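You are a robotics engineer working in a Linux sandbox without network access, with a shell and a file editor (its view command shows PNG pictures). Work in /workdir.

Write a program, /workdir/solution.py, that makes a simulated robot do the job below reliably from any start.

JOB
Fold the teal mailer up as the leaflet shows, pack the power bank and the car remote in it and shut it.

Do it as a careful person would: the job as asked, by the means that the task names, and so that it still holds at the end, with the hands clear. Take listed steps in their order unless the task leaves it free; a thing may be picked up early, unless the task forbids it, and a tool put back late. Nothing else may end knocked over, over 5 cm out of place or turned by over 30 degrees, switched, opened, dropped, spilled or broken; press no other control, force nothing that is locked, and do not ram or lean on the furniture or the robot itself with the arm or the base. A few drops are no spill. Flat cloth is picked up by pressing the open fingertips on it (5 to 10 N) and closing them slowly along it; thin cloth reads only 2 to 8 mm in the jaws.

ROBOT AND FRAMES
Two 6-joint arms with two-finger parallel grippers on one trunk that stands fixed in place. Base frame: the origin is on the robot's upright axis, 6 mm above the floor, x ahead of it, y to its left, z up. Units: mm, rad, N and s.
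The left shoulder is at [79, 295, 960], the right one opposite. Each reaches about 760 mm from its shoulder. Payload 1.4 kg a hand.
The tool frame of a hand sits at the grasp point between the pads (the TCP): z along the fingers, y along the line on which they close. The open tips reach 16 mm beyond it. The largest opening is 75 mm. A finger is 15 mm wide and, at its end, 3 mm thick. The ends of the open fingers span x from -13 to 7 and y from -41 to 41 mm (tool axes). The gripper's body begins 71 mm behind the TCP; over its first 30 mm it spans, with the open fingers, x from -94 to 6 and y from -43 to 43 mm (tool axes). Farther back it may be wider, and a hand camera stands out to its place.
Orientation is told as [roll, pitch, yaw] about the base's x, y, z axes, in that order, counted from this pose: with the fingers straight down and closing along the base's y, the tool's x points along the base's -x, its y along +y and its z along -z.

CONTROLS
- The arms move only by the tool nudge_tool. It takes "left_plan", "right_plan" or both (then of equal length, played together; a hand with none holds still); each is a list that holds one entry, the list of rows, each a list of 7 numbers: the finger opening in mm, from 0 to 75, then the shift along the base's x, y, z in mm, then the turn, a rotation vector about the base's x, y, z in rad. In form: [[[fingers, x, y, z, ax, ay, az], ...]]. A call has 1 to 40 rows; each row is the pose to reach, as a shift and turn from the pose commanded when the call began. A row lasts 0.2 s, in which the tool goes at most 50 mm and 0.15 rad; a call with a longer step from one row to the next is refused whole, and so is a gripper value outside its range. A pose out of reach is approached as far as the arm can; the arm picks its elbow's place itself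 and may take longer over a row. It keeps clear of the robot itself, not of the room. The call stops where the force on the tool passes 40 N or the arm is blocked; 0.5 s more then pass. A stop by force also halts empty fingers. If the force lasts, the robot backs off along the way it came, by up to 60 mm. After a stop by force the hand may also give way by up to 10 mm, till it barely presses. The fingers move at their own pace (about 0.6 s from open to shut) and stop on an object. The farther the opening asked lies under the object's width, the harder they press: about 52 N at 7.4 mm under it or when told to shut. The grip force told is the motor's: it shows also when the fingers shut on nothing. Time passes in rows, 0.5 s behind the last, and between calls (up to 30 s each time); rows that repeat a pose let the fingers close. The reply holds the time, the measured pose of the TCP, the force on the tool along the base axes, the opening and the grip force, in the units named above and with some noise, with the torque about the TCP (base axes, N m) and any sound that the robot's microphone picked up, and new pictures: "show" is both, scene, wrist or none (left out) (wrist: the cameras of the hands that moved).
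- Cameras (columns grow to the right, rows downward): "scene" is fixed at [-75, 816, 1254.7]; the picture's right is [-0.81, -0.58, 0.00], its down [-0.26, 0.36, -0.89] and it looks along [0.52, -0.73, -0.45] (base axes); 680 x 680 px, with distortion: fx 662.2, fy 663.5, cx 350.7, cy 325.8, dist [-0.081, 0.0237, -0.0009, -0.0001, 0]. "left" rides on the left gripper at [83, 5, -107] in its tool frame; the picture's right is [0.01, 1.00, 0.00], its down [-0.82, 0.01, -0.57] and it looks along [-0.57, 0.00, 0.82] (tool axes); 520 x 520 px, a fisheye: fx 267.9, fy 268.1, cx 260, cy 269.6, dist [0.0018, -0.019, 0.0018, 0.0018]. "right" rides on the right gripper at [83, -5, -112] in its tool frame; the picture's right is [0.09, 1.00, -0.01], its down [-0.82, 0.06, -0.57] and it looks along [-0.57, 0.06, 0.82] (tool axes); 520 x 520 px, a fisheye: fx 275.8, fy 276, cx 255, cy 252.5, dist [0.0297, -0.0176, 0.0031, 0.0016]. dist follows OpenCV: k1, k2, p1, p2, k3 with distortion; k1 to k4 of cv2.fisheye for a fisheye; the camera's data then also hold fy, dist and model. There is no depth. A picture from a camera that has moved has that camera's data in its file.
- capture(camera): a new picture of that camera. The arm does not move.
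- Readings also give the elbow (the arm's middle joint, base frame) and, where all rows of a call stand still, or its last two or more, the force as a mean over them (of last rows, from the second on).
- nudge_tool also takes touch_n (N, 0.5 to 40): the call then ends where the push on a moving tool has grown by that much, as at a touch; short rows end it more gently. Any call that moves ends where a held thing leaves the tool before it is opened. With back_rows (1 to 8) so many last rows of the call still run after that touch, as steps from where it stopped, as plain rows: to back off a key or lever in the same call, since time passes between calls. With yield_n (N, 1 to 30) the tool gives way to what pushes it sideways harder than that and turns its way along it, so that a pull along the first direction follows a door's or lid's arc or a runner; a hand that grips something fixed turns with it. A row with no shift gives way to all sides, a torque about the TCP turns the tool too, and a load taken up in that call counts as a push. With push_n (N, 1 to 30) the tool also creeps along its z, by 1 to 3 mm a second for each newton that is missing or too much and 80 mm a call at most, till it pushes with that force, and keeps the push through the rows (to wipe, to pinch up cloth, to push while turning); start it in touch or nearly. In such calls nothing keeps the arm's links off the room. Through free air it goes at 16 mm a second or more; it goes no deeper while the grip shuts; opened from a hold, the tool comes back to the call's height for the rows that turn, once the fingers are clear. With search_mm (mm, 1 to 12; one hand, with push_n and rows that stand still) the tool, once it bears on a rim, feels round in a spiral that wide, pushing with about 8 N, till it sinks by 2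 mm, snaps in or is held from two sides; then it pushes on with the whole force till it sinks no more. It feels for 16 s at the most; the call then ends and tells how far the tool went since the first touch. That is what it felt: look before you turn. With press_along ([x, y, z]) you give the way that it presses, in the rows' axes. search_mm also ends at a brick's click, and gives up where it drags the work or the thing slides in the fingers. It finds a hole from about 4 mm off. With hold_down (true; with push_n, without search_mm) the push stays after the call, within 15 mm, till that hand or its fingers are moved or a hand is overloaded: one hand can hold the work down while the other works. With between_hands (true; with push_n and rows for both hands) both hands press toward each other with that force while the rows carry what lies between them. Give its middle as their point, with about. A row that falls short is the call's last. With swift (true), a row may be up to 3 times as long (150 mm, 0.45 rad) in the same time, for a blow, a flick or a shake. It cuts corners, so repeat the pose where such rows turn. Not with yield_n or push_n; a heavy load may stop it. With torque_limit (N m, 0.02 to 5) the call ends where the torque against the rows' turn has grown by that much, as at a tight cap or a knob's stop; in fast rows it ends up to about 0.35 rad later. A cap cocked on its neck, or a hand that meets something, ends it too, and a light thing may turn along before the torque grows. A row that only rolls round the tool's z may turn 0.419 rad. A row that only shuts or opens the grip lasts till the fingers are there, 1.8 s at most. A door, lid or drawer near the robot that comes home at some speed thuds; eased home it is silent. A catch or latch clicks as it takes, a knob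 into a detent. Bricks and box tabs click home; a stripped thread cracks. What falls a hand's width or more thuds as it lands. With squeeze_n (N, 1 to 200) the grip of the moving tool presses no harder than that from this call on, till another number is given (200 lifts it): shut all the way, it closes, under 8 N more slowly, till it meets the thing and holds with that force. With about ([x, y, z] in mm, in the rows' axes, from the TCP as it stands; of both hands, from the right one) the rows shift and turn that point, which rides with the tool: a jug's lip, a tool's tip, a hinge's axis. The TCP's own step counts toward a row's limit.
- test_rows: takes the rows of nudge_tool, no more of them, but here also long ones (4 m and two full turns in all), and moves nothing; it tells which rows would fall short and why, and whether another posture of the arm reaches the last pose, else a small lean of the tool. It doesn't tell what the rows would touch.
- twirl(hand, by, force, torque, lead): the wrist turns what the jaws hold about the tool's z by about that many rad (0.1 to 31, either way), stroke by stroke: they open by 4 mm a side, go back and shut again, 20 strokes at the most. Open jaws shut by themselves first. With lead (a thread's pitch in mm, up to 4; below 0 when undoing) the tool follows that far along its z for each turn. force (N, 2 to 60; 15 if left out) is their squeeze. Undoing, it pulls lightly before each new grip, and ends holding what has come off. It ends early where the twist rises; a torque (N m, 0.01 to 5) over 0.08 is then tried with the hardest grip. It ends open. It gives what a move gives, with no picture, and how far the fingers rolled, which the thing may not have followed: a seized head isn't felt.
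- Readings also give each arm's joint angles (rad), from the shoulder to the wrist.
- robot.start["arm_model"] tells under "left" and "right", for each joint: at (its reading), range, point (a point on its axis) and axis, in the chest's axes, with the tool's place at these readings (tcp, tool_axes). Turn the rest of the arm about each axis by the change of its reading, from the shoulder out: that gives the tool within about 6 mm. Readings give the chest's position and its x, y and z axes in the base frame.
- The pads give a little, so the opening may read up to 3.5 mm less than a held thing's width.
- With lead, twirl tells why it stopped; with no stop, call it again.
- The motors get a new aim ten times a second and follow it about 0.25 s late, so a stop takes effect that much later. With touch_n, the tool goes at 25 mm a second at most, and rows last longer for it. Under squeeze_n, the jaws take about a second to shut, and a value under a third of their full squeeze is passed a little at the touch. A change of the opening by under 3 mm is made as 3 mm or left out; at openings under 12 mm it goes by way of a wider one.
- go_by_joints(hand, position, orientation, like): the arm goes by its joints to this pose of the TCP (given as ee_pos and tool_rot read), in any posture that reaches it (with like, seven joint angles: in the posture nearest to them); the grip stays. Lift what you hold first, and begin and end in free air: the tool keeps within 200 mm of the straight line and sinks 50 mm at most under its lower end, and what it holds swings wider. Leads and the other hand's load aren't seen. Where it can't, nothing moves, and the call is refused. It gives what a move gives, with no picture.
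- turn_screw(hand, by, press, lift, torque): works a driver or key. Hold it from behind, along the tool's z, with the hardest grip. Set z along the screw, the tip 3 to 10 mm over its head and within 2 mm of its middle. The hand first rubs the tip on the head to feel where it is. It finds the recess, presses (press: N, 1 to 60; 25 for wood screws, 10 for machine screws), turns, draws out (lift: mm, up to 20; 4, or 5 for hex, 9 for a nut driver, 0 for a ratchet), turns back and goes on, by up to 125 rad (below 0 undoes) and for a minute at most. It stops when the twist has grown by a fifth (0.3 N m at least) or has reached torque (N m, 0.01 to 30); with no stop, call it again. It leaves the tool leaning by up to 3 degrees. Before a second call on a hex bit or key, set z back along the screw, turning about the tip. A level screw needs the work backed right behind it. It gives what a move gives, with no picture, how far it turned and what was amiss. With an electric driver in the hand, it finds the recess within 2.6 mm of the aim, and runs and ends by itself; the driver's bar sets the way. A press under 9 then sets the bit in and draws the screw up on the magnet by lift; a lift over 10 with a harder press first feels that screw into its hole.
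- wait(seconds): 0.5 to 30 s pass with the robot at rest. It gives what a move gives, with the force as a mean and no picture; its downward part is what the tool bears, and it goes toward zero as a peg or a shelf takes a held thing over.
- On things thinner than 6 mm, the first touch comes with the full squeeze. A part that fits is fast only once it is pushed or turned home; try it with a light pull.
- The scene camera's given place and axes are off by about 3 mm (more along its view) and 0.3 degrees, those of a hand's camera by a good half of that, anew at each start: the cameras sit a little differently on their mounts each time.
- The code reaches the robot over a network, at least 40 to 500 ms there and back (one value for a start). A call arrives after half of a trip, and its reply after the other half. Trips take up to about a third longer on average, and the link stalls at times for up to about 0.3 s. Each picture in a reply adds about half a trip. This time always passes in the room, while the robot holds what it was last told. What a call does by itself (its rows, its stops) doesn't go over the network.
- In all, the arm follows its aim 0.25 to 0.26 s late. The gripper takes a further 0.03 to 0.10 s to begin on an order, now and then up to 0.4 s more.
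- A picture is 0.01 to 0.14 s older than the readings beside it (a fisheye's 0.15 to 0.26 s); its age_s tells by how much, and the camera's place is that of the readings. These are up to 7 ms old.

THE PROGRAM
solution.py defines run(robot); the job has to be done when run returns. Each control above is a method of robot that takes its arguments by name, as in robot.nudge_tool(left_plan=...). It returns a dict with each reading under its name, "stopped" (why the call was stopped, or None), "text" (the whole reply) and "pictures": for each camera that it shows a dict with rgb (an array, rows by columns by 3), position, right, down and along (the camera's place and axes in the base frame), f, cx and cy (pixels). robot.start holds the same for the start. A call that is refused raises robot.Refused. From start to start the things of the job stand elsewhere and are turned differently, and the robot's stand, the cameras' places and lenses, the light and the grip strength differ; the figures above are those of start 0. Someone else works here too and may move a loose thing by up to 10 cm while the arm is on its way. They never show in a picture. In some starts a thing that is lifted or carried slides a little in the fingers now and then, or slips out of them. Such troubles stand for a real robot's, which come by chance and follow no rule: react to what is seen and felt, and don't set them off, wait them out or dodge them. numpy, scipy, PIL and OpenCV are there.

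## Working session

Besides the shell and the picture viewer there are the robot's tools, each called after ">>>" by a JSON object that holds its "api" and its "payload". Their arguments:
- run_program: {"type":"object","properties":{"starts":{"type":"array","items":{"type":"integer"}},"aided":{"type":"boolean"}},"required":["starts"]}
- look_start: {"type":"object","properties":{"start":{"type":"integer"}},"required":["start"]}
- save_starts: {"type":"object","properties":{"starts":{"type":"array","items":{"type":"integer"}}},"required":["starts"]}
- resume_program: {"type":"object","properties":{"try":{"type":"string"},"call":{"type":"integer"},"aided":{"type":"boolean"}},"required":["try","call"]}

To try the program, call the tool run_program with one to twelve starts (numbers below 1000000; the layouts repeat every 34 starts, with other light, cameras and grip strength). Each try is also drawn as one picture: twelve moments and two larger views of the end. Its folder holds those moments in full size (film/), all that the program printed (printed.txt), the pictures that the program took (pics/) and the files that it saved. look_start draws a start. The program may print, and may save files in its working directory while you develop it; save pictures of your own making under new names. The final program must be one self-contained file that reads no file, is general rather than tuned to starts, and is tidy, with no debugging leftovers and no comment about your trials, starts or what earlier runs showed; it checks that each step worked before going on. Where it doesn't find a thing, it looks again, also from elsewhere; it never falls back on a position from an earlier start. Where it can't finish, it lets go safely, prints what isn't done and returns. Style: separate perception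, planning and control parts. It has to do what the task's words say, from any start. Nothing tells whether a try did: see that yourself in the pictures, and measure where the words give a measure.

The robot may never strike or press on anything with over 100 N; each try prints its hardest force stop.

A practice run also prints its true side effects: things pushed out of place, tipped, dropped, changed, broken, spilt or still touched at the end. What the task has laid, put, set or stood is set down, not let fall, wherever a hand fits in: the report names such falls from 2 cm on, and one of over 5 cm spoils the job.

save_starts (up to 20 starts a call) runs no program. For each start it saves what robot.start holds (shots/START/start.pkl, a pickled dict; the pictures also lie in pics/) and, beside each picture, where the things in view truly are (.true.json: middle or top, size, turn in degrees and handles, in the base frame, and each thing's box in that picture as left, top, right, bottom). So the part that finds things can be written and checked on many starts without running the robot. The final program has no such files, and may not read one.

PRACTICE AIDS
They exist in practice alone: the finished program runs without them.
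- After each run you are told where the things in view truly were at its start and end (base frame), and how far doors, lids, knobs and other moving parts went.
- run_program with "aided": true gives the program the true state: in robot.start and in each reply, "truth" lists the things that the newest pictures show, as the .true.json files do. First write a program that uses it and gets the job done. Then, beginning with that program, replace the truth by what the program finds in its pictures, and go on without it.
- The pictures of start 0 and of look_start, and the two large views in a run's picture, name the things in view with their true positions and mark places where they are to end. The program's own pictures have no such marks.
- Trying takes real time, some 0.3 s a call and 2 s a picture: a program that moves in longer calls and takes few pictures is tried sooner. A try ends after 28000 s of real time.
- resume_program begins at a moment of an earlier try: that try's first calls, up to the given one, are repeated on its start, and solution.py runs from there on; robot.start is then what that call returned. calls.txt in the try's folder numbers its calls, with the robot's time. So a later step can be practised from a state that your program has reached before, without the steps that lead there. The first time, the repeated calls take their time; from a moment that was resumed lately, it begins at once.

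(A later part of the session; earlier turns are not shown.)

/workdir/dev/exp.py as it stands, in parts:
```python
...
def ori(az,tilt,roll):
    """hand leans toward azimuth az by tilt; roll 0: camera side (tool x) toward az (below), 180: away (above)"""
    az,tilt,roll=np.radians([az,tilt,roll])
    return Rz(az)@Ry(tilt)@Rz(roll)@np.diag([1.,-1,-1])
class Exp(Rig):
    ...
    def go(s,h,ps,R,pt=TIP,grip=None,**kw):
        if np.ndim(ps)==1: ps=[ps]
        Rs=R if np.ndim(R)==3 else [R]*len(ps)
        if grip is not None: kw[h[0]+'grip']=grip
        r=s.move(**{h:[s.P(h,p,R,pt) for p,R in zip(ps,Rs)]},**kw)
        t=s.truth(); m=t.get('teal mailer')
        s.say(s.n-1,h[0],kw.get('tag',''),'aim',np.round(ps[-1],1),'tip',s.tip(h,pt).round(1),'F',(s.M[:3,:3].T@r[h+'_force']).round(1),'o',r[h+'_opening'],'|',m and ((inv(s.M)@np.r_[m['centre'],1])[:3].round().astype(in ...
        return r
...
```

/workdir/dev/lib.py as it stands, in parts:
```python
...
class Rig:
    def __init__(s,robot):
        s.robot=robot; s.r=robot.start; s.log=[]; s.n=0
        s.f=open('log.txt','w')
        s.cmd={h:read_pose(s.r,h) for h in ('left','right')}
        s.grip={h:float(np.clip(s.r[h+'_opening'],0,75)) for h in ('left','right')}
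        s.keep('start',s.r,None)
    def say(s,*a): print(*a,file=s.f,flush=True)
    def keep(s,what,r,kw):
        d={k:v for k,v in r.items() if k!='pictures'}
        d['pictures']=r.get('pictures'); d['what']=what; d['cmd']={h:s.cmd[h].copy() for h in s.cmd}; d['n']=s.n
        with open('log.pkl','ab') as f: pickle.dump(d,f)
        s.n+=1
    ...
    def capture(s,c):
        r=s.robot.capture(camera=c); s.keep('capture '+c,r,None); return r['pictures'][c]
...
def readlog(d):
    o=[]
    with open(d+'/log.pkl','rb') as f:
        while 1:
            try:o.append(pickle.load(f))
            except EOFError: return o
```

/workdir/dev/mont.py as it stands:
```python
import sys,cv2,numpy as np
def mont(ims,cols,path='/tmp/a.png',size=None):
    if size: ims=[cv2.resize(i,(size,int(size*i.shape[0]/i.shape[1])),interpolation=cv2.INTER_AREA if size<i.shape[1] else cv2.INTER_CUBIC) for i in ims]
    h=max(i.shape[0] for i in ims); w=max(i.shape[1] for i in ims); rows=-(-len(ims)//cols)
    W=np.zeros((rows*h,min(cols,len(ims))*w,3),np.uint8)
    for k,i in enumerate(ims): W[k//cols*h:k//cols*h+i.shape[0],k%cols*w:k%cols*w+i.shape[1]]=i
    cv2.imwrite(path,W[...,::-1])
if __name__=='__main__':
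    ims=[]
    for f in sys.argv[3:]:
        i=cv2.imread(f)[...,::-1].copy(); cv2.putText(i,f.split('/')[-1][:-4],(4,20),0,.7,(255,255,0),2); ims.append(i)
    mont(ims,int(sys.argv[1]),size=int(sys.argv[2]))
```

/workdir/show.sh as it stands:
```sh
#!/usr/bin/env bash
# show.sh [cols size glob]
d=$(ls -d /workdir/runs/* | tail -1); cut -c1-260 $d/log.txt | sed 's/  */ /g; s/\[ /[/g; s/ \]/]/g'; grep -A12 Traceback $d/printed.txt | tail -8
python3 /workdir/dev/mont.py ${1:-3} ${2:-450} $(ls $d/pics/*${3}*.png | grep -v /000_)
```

```bash
cd /workdir; bash show.sh 2 500 2>/dev/null
```

```text
1 l aim [-10 15 -5] tip [-10.7 15.1 -0.4] F [-4. -5. 5.6] o 64.8 | ([0, 0, 0], -91.0, 0) 
2 l drag aim [-10 15 20] tip [-10.8 15.6 17.9] F [-0.7 -0.6 -0.8] o 65.0 | ([-10, 59, 0], -89.0, 0) 
3 l aim [-10 15 -5] tip [-10.6 14. 0.3] F [-2.8 -3.4 10.8] o 64.8 | ([0, 0, 0], -89.0, 0) 
4 l drag aim [-10 15 20] tip [-11.4 15.1 18.6] F [-0.4 0.9 -0.8] o 65.0 | ([-4, 37, 0], -89.0, 0) 
5 l aim [-10 15 -5] tip [-9.9 13.3 0.5] F [-3.6 -3.4 13.5] o 64.8 | ([0, 0, 0], -89.0, 0) 
6 l drag aim [-10 15 20] tip [-11.3 14.6 18.8] F [0.8 -0.1 -1.2] o 65.0 | ([-2, 28, 0], -89.0, 0) 
7 l aim [-10 15 -5] tip [-10.3 13.1 0.3] F [-4.7 -3.2 13.4] o 64.8 | ([0, 0, 0], -89.0, 0) 
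8 l drag aim [-10 15 20] tip [-11.6 14.8 20.] F [0.3 -0.1 -2.2] o 65.0 | ([-2, 25, 0], -89.0, 0) 
9 l aim [-45 15 -9] tip [-46.2 14.7 -0.4] F [-4.4 -3.4 21.7] o 64.8 | ([0, 0, 0], -89.0, 0) 
IK miss right [160, -95, 60] 135.9937522353649 [-0.23 0.31 2.88 0.3 0.65 2.06]
IK miss right [160, -95, -18] 135.99375223536575 [-0.23 0.89 2.8 -0.2 0.65 2.06]
IK miss right [121.25231148 -95. -16.90473047] 222.93399916426878 [0.02 1.05 2.91 -0.82 0.61 2.06]
10 BAD ["right hand out of reach, approached as far as the arm canrow 22 (row 22: the arm would meet the robot's body; short by 9.0 mm and 0.122 rad)"]
  File "solution.py", line 18, in run
    g.go(R,[[160,Y,60],[160,Y,-18],arc(-25,40)],B,grip=0,speed=30)
    ~~~~^^^^^^^^^^^^^^^^^^^^^^^^^^^^^^^^^^^^^^^^^^^^^^^^^^^^^^^^^^
  File "/workdir/dev/exp.py", line 28, in go
    r=s.move(**{h:[s.P(h,p,R,pt) for p,R in zip(ps,Rs)]},**kw)
  File "/workdir/dev/lib.py", line 81, in move
    if bad and 'touch_n' not in a: raise RuntimeError(bad)
                                   ^^^^^^^^^^^^^^^^^^^^^^^
```

```bash
cd /workdir; cat > solution.py <<'E'
import sys; sys.path.insert(0,'/workdir/dev')
from exp import *
def run(robot):
    g=Exp(robot,27); L,R='left','right'
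    g.go(L,[-160,-80,80],ori(180,35,0),speed=30,grip=0)
    g.go(R,[[40,15,30],[40,15,-6]],ori(0,25,0),grip=65,speed=30)
    Y=-85
    arc=lambda a,r:np.array([-85-r*np.cos(np.radians(a)),Y,r*np.sin(np.radians(a))])
    B=ori(180,55,0)
    g.go(L,[[-165,Y,40],[-165,Y,-18],arc(-25,40)],B,grip=0,speed=30)
    g.capture('scene')
    for a in (10,30,60,90,120):
        g.go(L,[arc(k,40) for k in range(-20,a+1,5)],B,speed=5,tag='push%d'%a,hold=3)
        if a in(60,120):g.capture('scene')
        g.go(L,[arc(k,40) for k in range(a,-21,-10)],B,speed=10,tag='back')
        g.go(L,arc(-20,40),B,hold=25,tag='wait')
    g.capture('scene')
E
```

```text
(no output)
```

>>> {"api": "resume_program", "payload": {"try": "014_start27", "call": 8, "aided": true}}

```text
start 27: the program ran to its end; ended at 95 s after 22 calls; force stops 0; side effects: post box is still touched; picture: runs/015_start27/film.png
truly, at the start (base frame, mm): teal mailer middle [452.0, -17.0, 734.0], turned -91.0 degrees; power bank middle [521.0, 287.0, 740.0], turned -98.0 degrees; teal mailer inside top [456.0, -17.0, 735.0], turned -91.0 degrees; car remote middle [495.0, -349.0, 741.0], turned -1.0 degrees; teal mailer left front ear middle [373.0, 91.0, 734.0], turned to -0.0 degrees (shut 90.0, open 0.0); teal mailer front wall middle [371.0, -17.0, 734.0], turned to 0.0 degrees (shut 90.0, open 0.0); teal mailer left outer wall middle [453.0, 100.0, 734.0], turned to -0.0 degrees (shut 90.0, open 0.0); teal mailer left wall top middle [454.0, 132.0, 734.0], turned to 0.0 degrees (shut 90.0, open 0.0); teal mailer right front ear middle [371.0, -124.0, 734.0], turned to -0.0 degrees (shut 90.0, open 0.0); teal mailer left inner wall middle [454.0, 164.0, 734.0], turned to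 0.0 degrees (shut 90.0, open 0.0); teal mailer right outer wall middle [451.0, -135.0, 734.0], turned to -0.0 degrees (shut 90.0, open 0.0); teal mailer right wall top middle [451.0, -167.0, 734.0], turned to 0.0 degrees (shut 90.0, open 0.0); teal mailer right inner wall middle [450.0, -199.0, 734.0], turned to 0.0 degrees (shut 90.0, open 0.0); teal mailer left back ear middle [533.0, 90.0, 734.0], turned to 0.0 degrees (shut 90.0, open 0.0); teal mailer back wall middle [534.0, -18.0, 734.0], turned to -0.0 degrees (shut 90.0, open 0.0); teal mailer right back ear middle [531.0, -126.0, 734.0], turned to 0.0 degrees (shut 90.0, open 0.0)
truly, at the end (base frame, mm): teal mailer middle [325.0, -14.0, 734.0], turned -88.0 degrees; power bank middle [521.0, 287.0, 740.0], turned -98.0 degrees; teal mailer inside top [329.0, -14.0, 735.0], turned -88.0 degrees; car remote middle [495.0, -349.0, 741.0], turned -1.0 degrees; teal mailer left front ear middle [242.0, 80.0, 754.0], turned to 59.6 degrees (shut 90.0, open 0.0); teal mailer right outer wall middle [328.0, -132.0, 734.0], turned to 0.0 degrees (shut 90.0, open 0.0); teal mailer back wall middle [407.0, -12.0, 734.0], turned to 0.0 degrees (shut 90.0, open 0.0); teal mailer left wall top middle [321.0, 136.0, 734.0], turned to 0.0 degrees (shut 90.0, open 0.0); teal mailer left outer wall middle [322.0, 103.0, 734.0], turned to 0.0 degrees (shut 90.0, open 0.0); teal mailer right back ear middle [408.0, -120.0, 734.0], turned to 0.0 degrees (shut 90.0, open 0.0); teal mailer left inner wall middle [320.0, 167.0, 734.0], turned to -0.0 degrees (shut 90.0, open 0.0); teal mailer right wall top middle [329.0, -164.0, 734.0], turned to -0.0 degrees (shut 90.0, open 0.0); teal mailer front wall middle [244.0,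 -16.0, 734.0], turned to 0.1 degrees (shut 90.0, open 0.0); teal mailer right front ear middle [248.0, -124.0, 734.0], turned to 0.0 degrees (shut 90.0, open 0.0); teal mailer right inner wall middle [330.0, -196.0, 734.0], turned to -0.0 degrees (shut 90.0, open 0.0); teal mailer lid middle [486.0, -10.0, 734.0], turned to -0.0 degrees (shut 90.0, open 0.0)
truly, parts that move: teal mailer left front ear turns from 90 (shut) to 0 (open) degrees: -0 at the start, -9.2 to 113.6 on the way, 59.6 at the end; teal mailer front wall turns from 90 (shut) to 0 (open) degrees: 0 at the start, 0 to 0.5 on the way, 0.1 at the end; teal mailer left outer wall turns from 90 (shut) to 0 (open) degrees: -0 at the start, -0 to -0 on the way, 0 at the end; teal mailer left wall top turns from 90 (shut) to 0 (open) degrees: 0 at the start, 0 to 0 on the way, 0 at the end; teal mailer right front ear turns from 90 (shut) to 0 (open) degrees: -0 at the start, -0 to -0 on the way, 0 at the end; teal mailer left inner wall turns from 90 (shut) to 0 (open) degrees: 0 at the start, 0 to 0 on the way, -0 at the end; teal mailer right outer wall turns from 90 (shut) to 0 (open) degrees: -0 at the start, -0 to -0 on the way, 0 at the end; teal mailer right wall top turns from 90 (shut) to 0 (open) degrees: 0 at the start, 0 to 0 on the way, -0 at the end
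```

```bash
cd /workdir; bash show.sh 2 500 2>/dev/null
```

```text
1 l aim [-160 -80 80] tip [-158.4 -80.4 80.5] F [-0.2 1. 0.] o 0.0 | ([0, 0, 0], -89.0, 0) 
2 r aim [40 15 -6] tip [41.2 14.2 0.2] F [5. -4.2 21.5] o 64.8 | ([0, 0, 0], -89.0, 0) 
3 l aim [-121.3 -85. -16.9] tip [-128.2 -83.1 -25.] F [-6. 2. -2.4] o 0.0 | ([0, 0, 0], -89.0, 0) lfe=-9
5 l push10 aim [-124.4 -85. 6.9] tip [-126.9 -82.7 3.2] F [-1.3 1.4 -2.1] o 0.0 | ([0, 0, 0], -89.0, 0) lfe=21
6 l back aim [-122.6 -85. -13.7] tip [-128.8 -83.6 -19.5] F [-4.6 0.4 1.6] o 0.0 | ([0, 0, 0], -89.0, 0) lfe=-3
7 l wait aim [-122.6 -85. -13.7] tip [-128.8 -83.7 -19.5] F [-5.7 0.3 1.3] o 0.0 | ([0, 0, 0], -89.0, 0) lfe=-3
8 l push30 aim [-119.6 -85. 20.] tip [-121.9 -82.8 17.8] F [-0.8 0.7 -2.5] o 0.0 | ([0, 0, 0], -89.0, 0) lfe=34
9 l back aim [-122.6 -85. -13.7] tip [-129.3 -84.9 -20.2] F [-3.4 0.3 2.1] o 0.0 | ([0, 0, 0], -89.0, 0) lfe=-7
10 l wait aim [-122.6 -85. -13.7] tip [-129.3 -84.9 -20.2] F [-3.6 -1.2 1.3] o 0.0 | ([0, 0, 0], -88.0, 0) lfe=-6
11 l push60 aim [-105. -85. 34.6] tip [-106.3 -87. 32.1] F [-1.2 0.8 -1.9] o 0.0 | ([0, 0, 0], -88.0, 0) lfe=59
13 l back aim [-122.6 -85. -13.7] tip [-129.1 -87.3 -21.2] F [-4.1 -0.9 0.3] o 0.0 | ([0, 0, 0], -88.0, 0) lfe=-7
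14 l wait aim [-122.6 -85. -13.7] tip [-129.1 -87.3 -21.3] F [-3.4 -1.1 -0.4] o 0.0 | ([0, 0, 0], -88.0, 0) lfe=-7
15 l push90 aim [-85. -85. 40.] tip [-84.8 -86.1 38.5] F [-1.3 0.4 -1.] o 0.0 | ([0, 0, 0], -88.0, 0) lfe=87
16 l back aim [-122.6 -85. -13.7] tip [-121.3 -84.9 -12.8] F [-1.6 0.7 1.6] o 0.0 | ([0, 0, 0], -88.0, 0) lfe=44
17 l wait aim [-122.6 -85. -13.7] tip [-121.3 -84.9 -12.8] F [-0.7 0.6 1.] o 0.0 | ([0, 0, 0], -88.0, 0) lfe=44
18 l push120 aim [-65. -85. 34.6] tip [-64.5 -86.2 33.1] F [-1.3 0.3 1.9] o 0.0 | ([0, 0, 0], -88.0, 0) lfe=113
20 l back aim [-122.6 -85. -13.7] tip [-122.2 -86.2 -13.1] F [-0.2 -0.1 0.8] o 0.0 | ([0, 0, 0], -88.0, 0) lfe=59
21 l wait aim [-122.6 -85. -13.7] tip [-122.2 -86.2 -13.1] F [0.5 0.4 1.2] o 0.0 | ([0, 0, 0], -88.0, 0) lfe=59
```

```bash
cd /workdir; tail -3 runs/015_start27/calls.txt
cat > solution.py <<'E'
import sys; sys.path.insert(0,'/workdir/dev')
from exp import *
def run(robot):
    g=Exp(robot,27); L,R='left','right'
    Y=-80
    arc=lambda a,r:np.array([-85-r*np.cos(np.radians(a)),Y,r*np.sin(np.radians(a))])
    B=ori(180,50,0)
    g.go(L,[-150,Y,-10],B); g.go(L,[-140,Y,20],B)
    for a,hold in ((120,2),(120,2),(120,140),(150,2),(170,2),(185,2),(185,100)):
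        g.go(L,[arc(k,38) for k in range(40,a+1,5)],B,speed=5,tag='push%d'%a,hold=hold)
        g.go(L,[arc(k,38) for k in range(a,39,-10)],B,speed=10,tag='back')
    g.go(L,arc(40,38),B,hold=300,tag='wait')
    g.capture('scene')
    # push it open again from inside
    B=ori(180,0,0)
    g.go(L,[[-130,Y,70],[-55,Y,70],[-55,Y,40]],B)
    for x in (-85,-90,-95,-105,-115):
        g.go(L,[x,Y,40 if x>-110 else 30],B,speed=5,tag='open')
        g.go(L,[-60,Y,40],B,speed=10,tag='back')
E
```

```text
28 88.6 s nudge_tool
29 94.5 s nudge_tool
30 94.6 s capture
```

>>> {"api": "resume_program", "payload": {"try": "015_start27", "call": 22, "aided": true}}

```text
start 27: the program crashed; ended at 247 s after 32 calls; force stops 0; side effects: post box is still touched; picture: runs/016_start27/film.png
truly, at the start (base frame, mm): teal mailer middle [452.0, -17.0, 734.0], turned -91.0 degrees; power bank middle [521.0, 287.0, 740.0], turned -98.0 degrees; teal mailer inside top [456.0, -17.0, 735.0], turned -91.0 degrees; car remote middle [495.0, -349.0, 741.0], turned -1.0 degrees; teal mailer left front ear middle [373.0, 91.0, 734.0], turned to -0.0 degrees (shut 90.0, open 0.0); teal mailer front wall middle [371.0, -17.0, 734.0], turned to 0.0 degrees (shut 90.0, open 0.0); teal mailer left outer wall middle [453.0, 100.0, 734.0], turned to -0.0 degrees (shut 90.0, open 0.0); teal mailer left wall top middle [454.0, 132.0, 734.0], turned to 0.0 degrees (shut 90.0, open 0.0); teal mailer right front ear middle [371.0, -124.0, 734.0], turned to -0.0 degrees (shut 90.0, open 0.0); teal mailer left inner wall middle [454.0, 164.0, 734.0], turned to 0.0 degrees (shut 90.0, open 0.0); teal mailer right outer wall middle [451.0, -135.0, 734.0], turned to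 -0.0 degrees (shut 90.0, open 0.0); teal mailer right wall top middle [451.0, -167.0, 734.0], turned to 0.0 degrees (shut 90.0, open 0.0); teal mailer right inner wall middle [450.0, -199.0, 734.0], turned to 0.0 degrees (shut 90.0, open 0.0); teal mailer left back ear middle [533.0, 90.0, 734.0], turned to 0.0 degrees (shut 90.0, open 0.0); teal mailer back wall middle [534.0, -18.0, 734.0], turned to -0.0 degrees (shut 90.0, open 0.0); teal mailer right back ear middle [531.0, -126.0, 734.0], turned to 0.0 degrees (shut 90.0, open 0.0)
truly, at the end (base frame, mm): teal mailer middle [326.0, -13.0, 734.0], turned -88.0 degrees; power bank middle [521.0, 287.0, 740.0], turned -98.0 degrees; teal mailer inside top [330.0, -13.0, 735.0], turned -88.0 degrees; car remote middle [495.0, -349.0, 741.0], turned -1.0 degrees; teal mailer right outer wall middle [329.0, -130.0, 734.0], turned to 0.0 degrees (shut 90.0, open 0.0); teal mailer back wall middle [407.0, -11.0, 734.0], turned to 0.0 degrees (shut 90.0, open 0.0); teal mailer right back ear middle [409.0, -119.0, 734.0], turned to 0.0 degrees (shut 90.0, open 0.0); teal mailer left front ear middle [243.0, 93.0, 735.0], turned to 2.9 degrees (shut 90.0, open 0.0); teal mailer right wall top middle [330.0, -163.0, 734.0], turned to -0.0 degrees (shut 90.0, open 0.0); teal mailer front wall middle [244.0, -15.0, 734.0], turned to -0.0 degrees (shut 90.0, open 0.0); teal mailer right front ear middle [249.0, -123.0, 734.0], turned to 0.0 degrees (shut 90.0, open 0.0); teal mailer left outer wall middle [322.0, 105.0, 734.0], turned to -0.0 degrees (shut 90.0, open 0.0); teal mailer right inner wall middle [331.0, -195.0, 734.0], turned to -0.0 degrees (shut 90.0, open 0.0); teal mailer left wall top middle [321.0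, 137.0, 734.0], turned to 0.0 degrees (shut 90.0, open 0.0); teal mailer lid middle [487.0, -8.0, 734.0], turned to -0.0 degrees (shut 90.0, open 0.0); teal mailer right lid wing middle [490.0, -106.0, 734.0], turned to 0.0 degrees (shut 90.0, open 0.0)
truly, parts that move: teal mailer left front ear turns from 90 (shut) to 0 (open) degrees: -0 at the start, -9.2 to 59.8 on the way, 2.9 at the end; teal mailer front wall turns from 90 (shut) to 0 (open) degrees: 0 at the start, 0 to 0.5 on the way, -0 at the end; teal mailer left outer wall turns from 90 (shut) to 0 (open) degrees: -0 at the start, -0 to -0 on the way, -0 at the end; teal mailer left wall top turns from 90 (shut) to 0 (open) degrees: 0 at the start, 0 to 0 on the way, 0 at the end; teal mailer right front ear turns from 90 (shut) to 0 (open) degrees: -0 at the start, -0 to -0 on the way, 0 at the end; teal mailer left inner wall turns from 90 (shut) to 0 (open) degrees: 0 at the start, 0 to 0 on the way, -0 at the end; teal mailer right outer wall turns from 90 (shut) to 0 (open) degrees: -0 at the start, -0 to -0 on the way, 0 at the end; teal mailer right wall top turns from 90 (shut) to 0 (open) degrees: 0 at the start, 0 to 0 on the way, -0 at the end
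Traceback (most recent call last):
  File "solution.py", line 16, in run
    g.go(L,[[-130,Y,70],[-55,Y,70],[-55,Y,40]],B)
    ~~~~^^^^^^^^^^^^^^^^^^^^^^^^^^^^^^^^^^^^^^^^^
  File "/workdir/dev/exp.py", line 28, in go
    r=s.move(**{h:[s.P(h,p,R,pt) for p,R in zip(ps,Rs)]},**kw)
  File "/workdir/dev/lib.py", line 81, in move
    if bad and 'touch_n' not in a: raise RuntimeError(bad)
                                   ^^^^^^^^^^^^^^^^^^^^^^^
RuntimeError: ['left hand out of reach, approached as far as the arm canrow 12 (row 12: the arm would meet the other arm; short by 5.0 mm and 0.0 rad)']
```

```bash
cd /workdir; bash show.sh 2 500 2>/dev/null
```

```text
1 l aim [-150 -80 -10] tip [-143.5 -78.3 -4.2] F [1.1 -0.2 -2.9] o 0.0 | ([0, 0, 0], -88.0, 0) lfe=2
2 l aim [-140 -80 20] tip [-132.9 -78.4 25.] F [-0.4 0.7 -2.1] o 0.0 | ([0, 0, 0], -88.0, 0) lfe=2
3 l push120 aim [-66. -80. 32.9] tip [-58. -77.9 40.3] F [-1.3 -0.4 -0.1] o 0.0 | ([0, 0, 0], -88.0, 0) lfe=2
4 l back aim [-114.1 -80. 24.4] tip [-106.3 -77.3 32.] F [0.1 -0.2 0.8] o 0.0 | ([0, 0, 0], -88.0, 0) lfe=2
5 l push120 aim [-66. -80. 32.9] tip [-57.5 -78.6 39.9] F [-0.2 -1.2 1.2] o 0.0 | ([0, 0, 0], -88.0, 0) lfe=2
6 l back aim [-114.1 -80. 24.4] tip [-105.3 -78.5 31.3] F [0.8 -0.2 1.5] o 0.0 | ([0, 0, 0], -88.0, 0) lfe=2
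10 l push120 aim [-66. -80. 32.9] tip [-58.8 -78.2 40.3] F [-1.1 0.4 0.8] o 0.0 | ([0, 0, 0], -88.0, 0) lfe=2
11 l back aim [-114.1 -80. 24.4] tip [-105.3 -76.9 32.4] F [0.3 -0.5 0.5] o 0.0 | ([0, 0, 0], -88.0, 0) lfe=2
12 l push150 aim [-52.1 -80. 19.] tip [-44.7 -78.3 27.1] F [-1. -0.1 1.5] o 0.0 | ([0, 0, 0], -88.0, 0) lfe=2
13 l back aim [-114.1 -80. 24.4] tip [-106.1 -77.9 32.] F [0.4 0.6 -0.3] o 0.0 | ([0, 0, 0], -88.0, 0) lfe=2
14 l push170 aim [-47.6 -80. 6.6] tip [-39.6 -78.7 13.1] F [-1.1 0.2 2.1] o 0.0 | ([0, 0, 0], -88.0, 0) lfe=2
15 l back aim [-114.1 -80. 24.4] tip [-106.3 -77.8 31.4] F [0.2 -1.2 -0.9] o 0.0 | ([0, 0, 0], -88.0, 0) lfe=2
16 l push185 aim [-47.1 -80. -3.3] tip [-39. -78.8 4.3] F [0.4 0.3 0.9] o 0.0 | ([0, 0, 0], -88.0, 0) lfe=2
17 l back aim [-111.9 -80. 26.9] tip [-103.2 -77.7 34.4] F [0.2 -0.4 0.9] o 0.0 | ([0, 0, 0], -88.0, 0) lfe=2
21 l push185 aim [-47.1 -80. -3.3] tip [-37.6 -78.7 4.3] F [-0.9 0.2 1.] o 0.0 | ([-1, 0, 0], -88.0, 0) lfe=2
22 l back aim [-111.9 -80. 26.9] tip [-103. -77.1 33.7] F [0.1 -0.1 0.4] o 0.0 | ([-1, 0, 0], -88.0, 0) lfe=2
30 l wait aim [-114.1 -80. 24.4] tip [-105.9 -77.5 30.9] F [0.6 -0.8 1.] o 0.0 | ([-1, 1, 0], -88.0, 0) lfe=2
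32 BAD ['left hand out of reach, approached as far as the arm canrow 12 (row 12: the arm would meet the other arm; short by 5.0 mm and 0.0 rad)']
  File "solution.py", line 16, in run
    g.go(L,[[-130,Y,70],[-55,Y,70],[-55,Y,40]],B)
    ~~~~^^^^^^^^^^^^^^^^^^^^^^^^^^^^^^^^^^^^^^^^^
  File "/workdir/dev/exp.py", line 28, in go
    r=s.move(**{h:[s.P(h,p,R,pt) for p,R in zip(ps,Rs)]},**kw)
  File "/workdir/dev/lib.py", line 81, in move
    if bad and 'touch_n' not in a: raise RuntimeError(bad)
                                   ^^^^^^^^^^^^^^^^^^^^^^^
```

```bash
cd /workdir; python3 - <<'E'
s=open('dev/lib.py').read()
s=s.replace("""        s.keep('start',s.r,None)
""","""        if s.r.get('time',1)>0:
            import glob
            for d in sorted(glob.glob('/workdir/runs/*/log.pkl'))[::-1][:8]:
                m=[e for e in readlog(d[:-8]) if e.get('left_ee_pos')==s.r['left_ee_pos'] and e.get('right_ee_pos')==s.r['right_ee_pos'] and e['what']!='start']
                if m: s.cmd=m[0]['cmd']; s.say('cmd restored from',d); break
        s.keep('start',s.r,None)
""")
open('dev/lib.py','w').write(s)
s=open('solution.py').read()
s=s.replace("B=ori(180,0,0)","B=ori(180,12,0)").replace("-55,Y","-62,Y")
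open('solution.py','w').write(s)
E
```

```text
(no output)
```

>>> {"api": "resume_program", "payload": {"try": "015_start27", "call": 29, "aided": true}}

```text
start 27: the program crashed; ended at 174 s after 16 calls; force stops 1, the hardest at 50 N; side effects: post box is still touched; post box left front ear is still touched; picture: runs/017_start27/film.png
truly, at the start (base frame, mm): teal mailer middle [452.0, -17.0, 734.0], turned -91.0 degrees; power bank middle [521.0, 287.0, 740.0], turned -98.0 degrees; teal mailer inside top [456.0, -17.0, 735.0], turned -91.0 degrees; car remote middle [495.0, -349.0, 741.0], turned -1.0 degrees; teal mailer left front ear middle [373.0, 91.0, 734.0], turned to -0.0 degrees (shut 90.0, open 0.0); teal mailer front wall middle [371.0, -17.0, 734.0], turned to 0.0 degrees (shut 90.0, open 0.0); teal mailer left outer wall middle [453.0, 100.0, 734.0], turned to -0.0 degrees (shut 90.0, open 0.0); teal mailer left wall top middle [454.0, 132.0, 734.0], turned to 0.0 degrees (shut 90.0, open 0.0); teal mailer right front ear middle [371.0, -124.0, 734.0], turned to -0.0 degrees (shut 90.0, open 0.0); teal mailer left inner wall middle [454.0, 164.0, 734.0], turned to 0.0 degrees (shut 90.0, open 0.0); teal mailer right outer wall middle [451.0, -135.0, 734.0], turned to -0.0 degrees (shut 90.0, open 0.0); teal mailer right wall top middle [451.0, -167.0, 734.0], turned to 0.0 degrees (shut 90.0, open 0.0); teal mailer right inner wall middle [450.0, -199.0, 734.0], turned to 0.0 degrees (shut 90.0, open 0.0); teal mailer left back ear middle [533.0, 90.0, 734.0], turned to 0.0 degrees (shut 90.0, open 0.0); teal mailer back wall middle [534.0, -18.0, 734.0], turned to -0.0 degrees (shut 90.0, open 0.0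); teal mailer right back ear middle [531.0, -126.0, 734.0], turned to 0.0 degrees (shut 90.0, open 0.0)
truly, at the end (base frame, mm): teal mailer middle [326.0, -14.0, 734.0], turned -88.0 degrees; power bank middle [521.0, 287.0, 740.0], turned -98.0 degrees; teal mailer inside top [330.0, -14.0, 736.0], turned -88.0 degrees; car remote middle [495.0, -349.0, 741.0], turned -1.0 degrees; teal mailer left front ear middle [244.0, 45.0, 737.0], turned to 172.0 degrees (shut 90.0, open 0.0); teal mailer front wall middle [245.0, -17.0, 734.0], turned to -1.2 degrees (shut 90.0, open 0.0); teal mailer right outer wall middle [331.0, -132.0, 735.0], turned to 0.0 degrees (shut 90.0, open 0.0); teal mailer back wall middle [408.0, -11.0, 734.0], turned to -0.0 degrees (shut 90.0, open 0.0); teal mailer right back ear middle [410.0, -119.0, 735.0], turned to 0.0 degrees (shut 90.0, open 0.0); teal mailer left outer wall middle [322.0, 103.0, 734.0], turned to 0.8 degrees (shut 90.0, open 0.0); teal mailer right wall top middle [332.0, -164.0, 735.0], turned to -0.0 degrees (shut 90.0, open 0.0); teal mailer right front ear middle [250.0, -125.0, 734.0], turned to 1.2 degrees (shut 90.0, open 0.0); teal mailer left wall top middle [321.0, 135.0, 734.0], turned to 0.0 degrees (shut 90.0, open 0.0); teal mailer right inner wall middle [333.0, -196.0, 735.0], turned to -0.0 degrees (shut 90.0, open 0.0); teal mailer left inner wall middle [320.0, 167.0, 735.0], turned to -0.0 degrees (shut 90.0, open 0.0); teal mailer lid middle [488.0, -8.0, 734.0], turned to -0.0 degrees (shut 90.0, open 0.0)
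truly, parts that move: teal mailer left front ear turns from 90 (shut) to 0 (open) degrees: -0 at the start, -7.2 to 172 on the way, 172 at the end; teal mailer front wall turns from 90 (shut) to 0 (open) degrees: 0 at the start, -1.2 to 0.1 on the way, -1.2 at the end; teal mailer left outer wall turns from 90 (shut) to 0 (open) degrees: -0 at the start, -0 to 0.8 on the way, 0.8 at the end; teal mailer left wall top turns from 90 (shut) to 0 (open) degrees: 0 at the start, 0 to 0 on the way, 0 at the end; teal mailer right front ear turns from 90 (shut) to 0 (open) degrees: -0 at the start, -0 to 1.2 on the way, 1.2 at the end; teal mailer left inner wall turns from 90 (shut) to 0 (open) degrees: 0 at the start, 0 to 0 on the way, -0 at the end; teal mailer right outer wall turns from 90 (shut) to 0 (open) degrees: -0 at the start, -0 to -0 on the way, 0 at the end; teal mailer right wall top turns from 90 (shut) to 0 (open) degrees: 0 at the start, 0 to 0 on the way, -0 at the end
Traceback (most recent call last):
  File "solution.py", line 10, in run
    g.go(L,[arc(k,38) for k in range(40,a+1,5)],B,speed=5,tag='push%d'%a,hold=hold)
    ~~~~^^^^^^^^^^^^^^^^^^^^^^^^^^^^^^^^^^^^^^^^^^^^^^^^^^^^^^^^^^^^^^^^^^^^^^^^^^^
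  File "/workdir/dev/exp.py", line 28, in go
    r=s.move(**{h:[s.P(h,p,R,pt) for p,R in zip(ps,Rs)]},**kw)
  File "/workdir/dev/lib.py", line 86, in move
    if bad and 'touch_n' not in a: raise RuntimeError(bad)
                                   ^^^^^^^^^^^^^^^^^^^^^^^
RuntimeError: stopped in row 30 (left hand): the force on the tool passed its limit at 50 N (the readings are from after the stop); the commanded pose is now the measured one
```

```bash
cd /workdir; bash show.sh 2 500 2>/dev/null
```

```text
1 l aim [-150 -80 -10] tip [-149.1 -79.8 -11.] F [0.7 -0.1 -1.9] o 0.0 | ([0, 0, 0], -88.0, 0) lfe=59
2 l aim [-140 -80 20] tip [-138.6 -80. 19.2] F [-0.4 0.2 -2.6] o 0.0 | ([0, 0, 0], -88.0, 0) lfe=59
3 l push120 aim [-66. -80. 32.9] tip [-66.8 -79.9 31.1] F [-2. -0.2 0.3] o 0.0 | ([0, 0, 0], -88.0, 0) lfe=114
4 l back aim [-114.1 -80. 24.4] tip [-111.1 -81. 22.6] F [-0.5 1.7 -2.6] o 0.0 | ([0, 0, 0], -88.0, 0) lfe=62
5 l push120 aim [-66. -80. 32.9] tip [-65.8 -79.7 31.2] F [-0.6 -1.5 0.8] o 0.0 | ([0, 0, 0], -88.0, 0) lfe=116
6 l back aim [-114.1 -80. 24.4] tip [-111.1 -78.2 22.4] F [0.7 -0.1 1.4] o 0.0 | ([0, 0, 0], -88.0, 0) lfe=65
10 l push120 aim [-66. -80. 32.9] tip [-66.7 -79. 31.8] F [-1.7 -0.8 0.4] o 0.0 | ([0, 0, 0], -88.0, 0) lfe=114
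11 l back aim [-114.1 -80. 24.4] tip [-112.9 -78.4 23.6] F [-0.4 -1.4 1.5] o 0.0 | ([0, 0, 0], -88.0, 0) lfe=67
12 l push150 aim [-52.1 -80. 19.] tip [-51.4 -79.3 18.7] F [-0.5 -0.5 1.8] o 0.0 | ([0, 0, 0], -88.0, 0) lfe=149
13 l back aim [-114.1 -80. 24.4] tip [-112.5 -78.5 24.4] F [0.8 -0.4 0.4] o 0.0 | ([0, 0, 0], -88.0, 0) lfe=78
14 l push170 aim [-47.6 -80. 6.6] tip [-46.4 -80.1 7.2] F [-12.8 -1.9 18.8] o 0.0 | ([0, 0, 0], -88.0, 0) lfe=172
15 l back aim [-114.1 -80. 24.4] tip [-112.4 -78.2 24.2] F [-0. -0.3 0.4] o 0.0 | ([0, 0, 0], -88.0, 0) lfe=92
16 push185 BAD stopped in row 30 (left hand): the force on the tool passed its limit at 50 N (the readings are from after the stop); the commanded pose is now the measured one
  File "solution.py", line 10, in run
    g.go(L,[arc(k,38) for k in range(40,a+1,5)],B,speed=5,tag='push%d'%a,hold=hold)
    ~~~~^^^^^^^^^^^^^^^^^^^^^^^^^^^^^^^^^^^^^^^^^^^^^^^^^^^^^^^^^^^^^^^^^^^^^^^^^^^
  File "/workdir/dev/exp.py", line 28, in go
    r=s.move(**{h:[s.P(h,p,R,pt) for p,R in zip(ps,Rs)]},**kw)
  File "/workdir/dev/lib.py", line 86, in move
    if bad and 'touch_n' not in a: raise RuntimeError(bad)
                                   ^^^^^^^^^^^^^^^^^^^^^^^
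```

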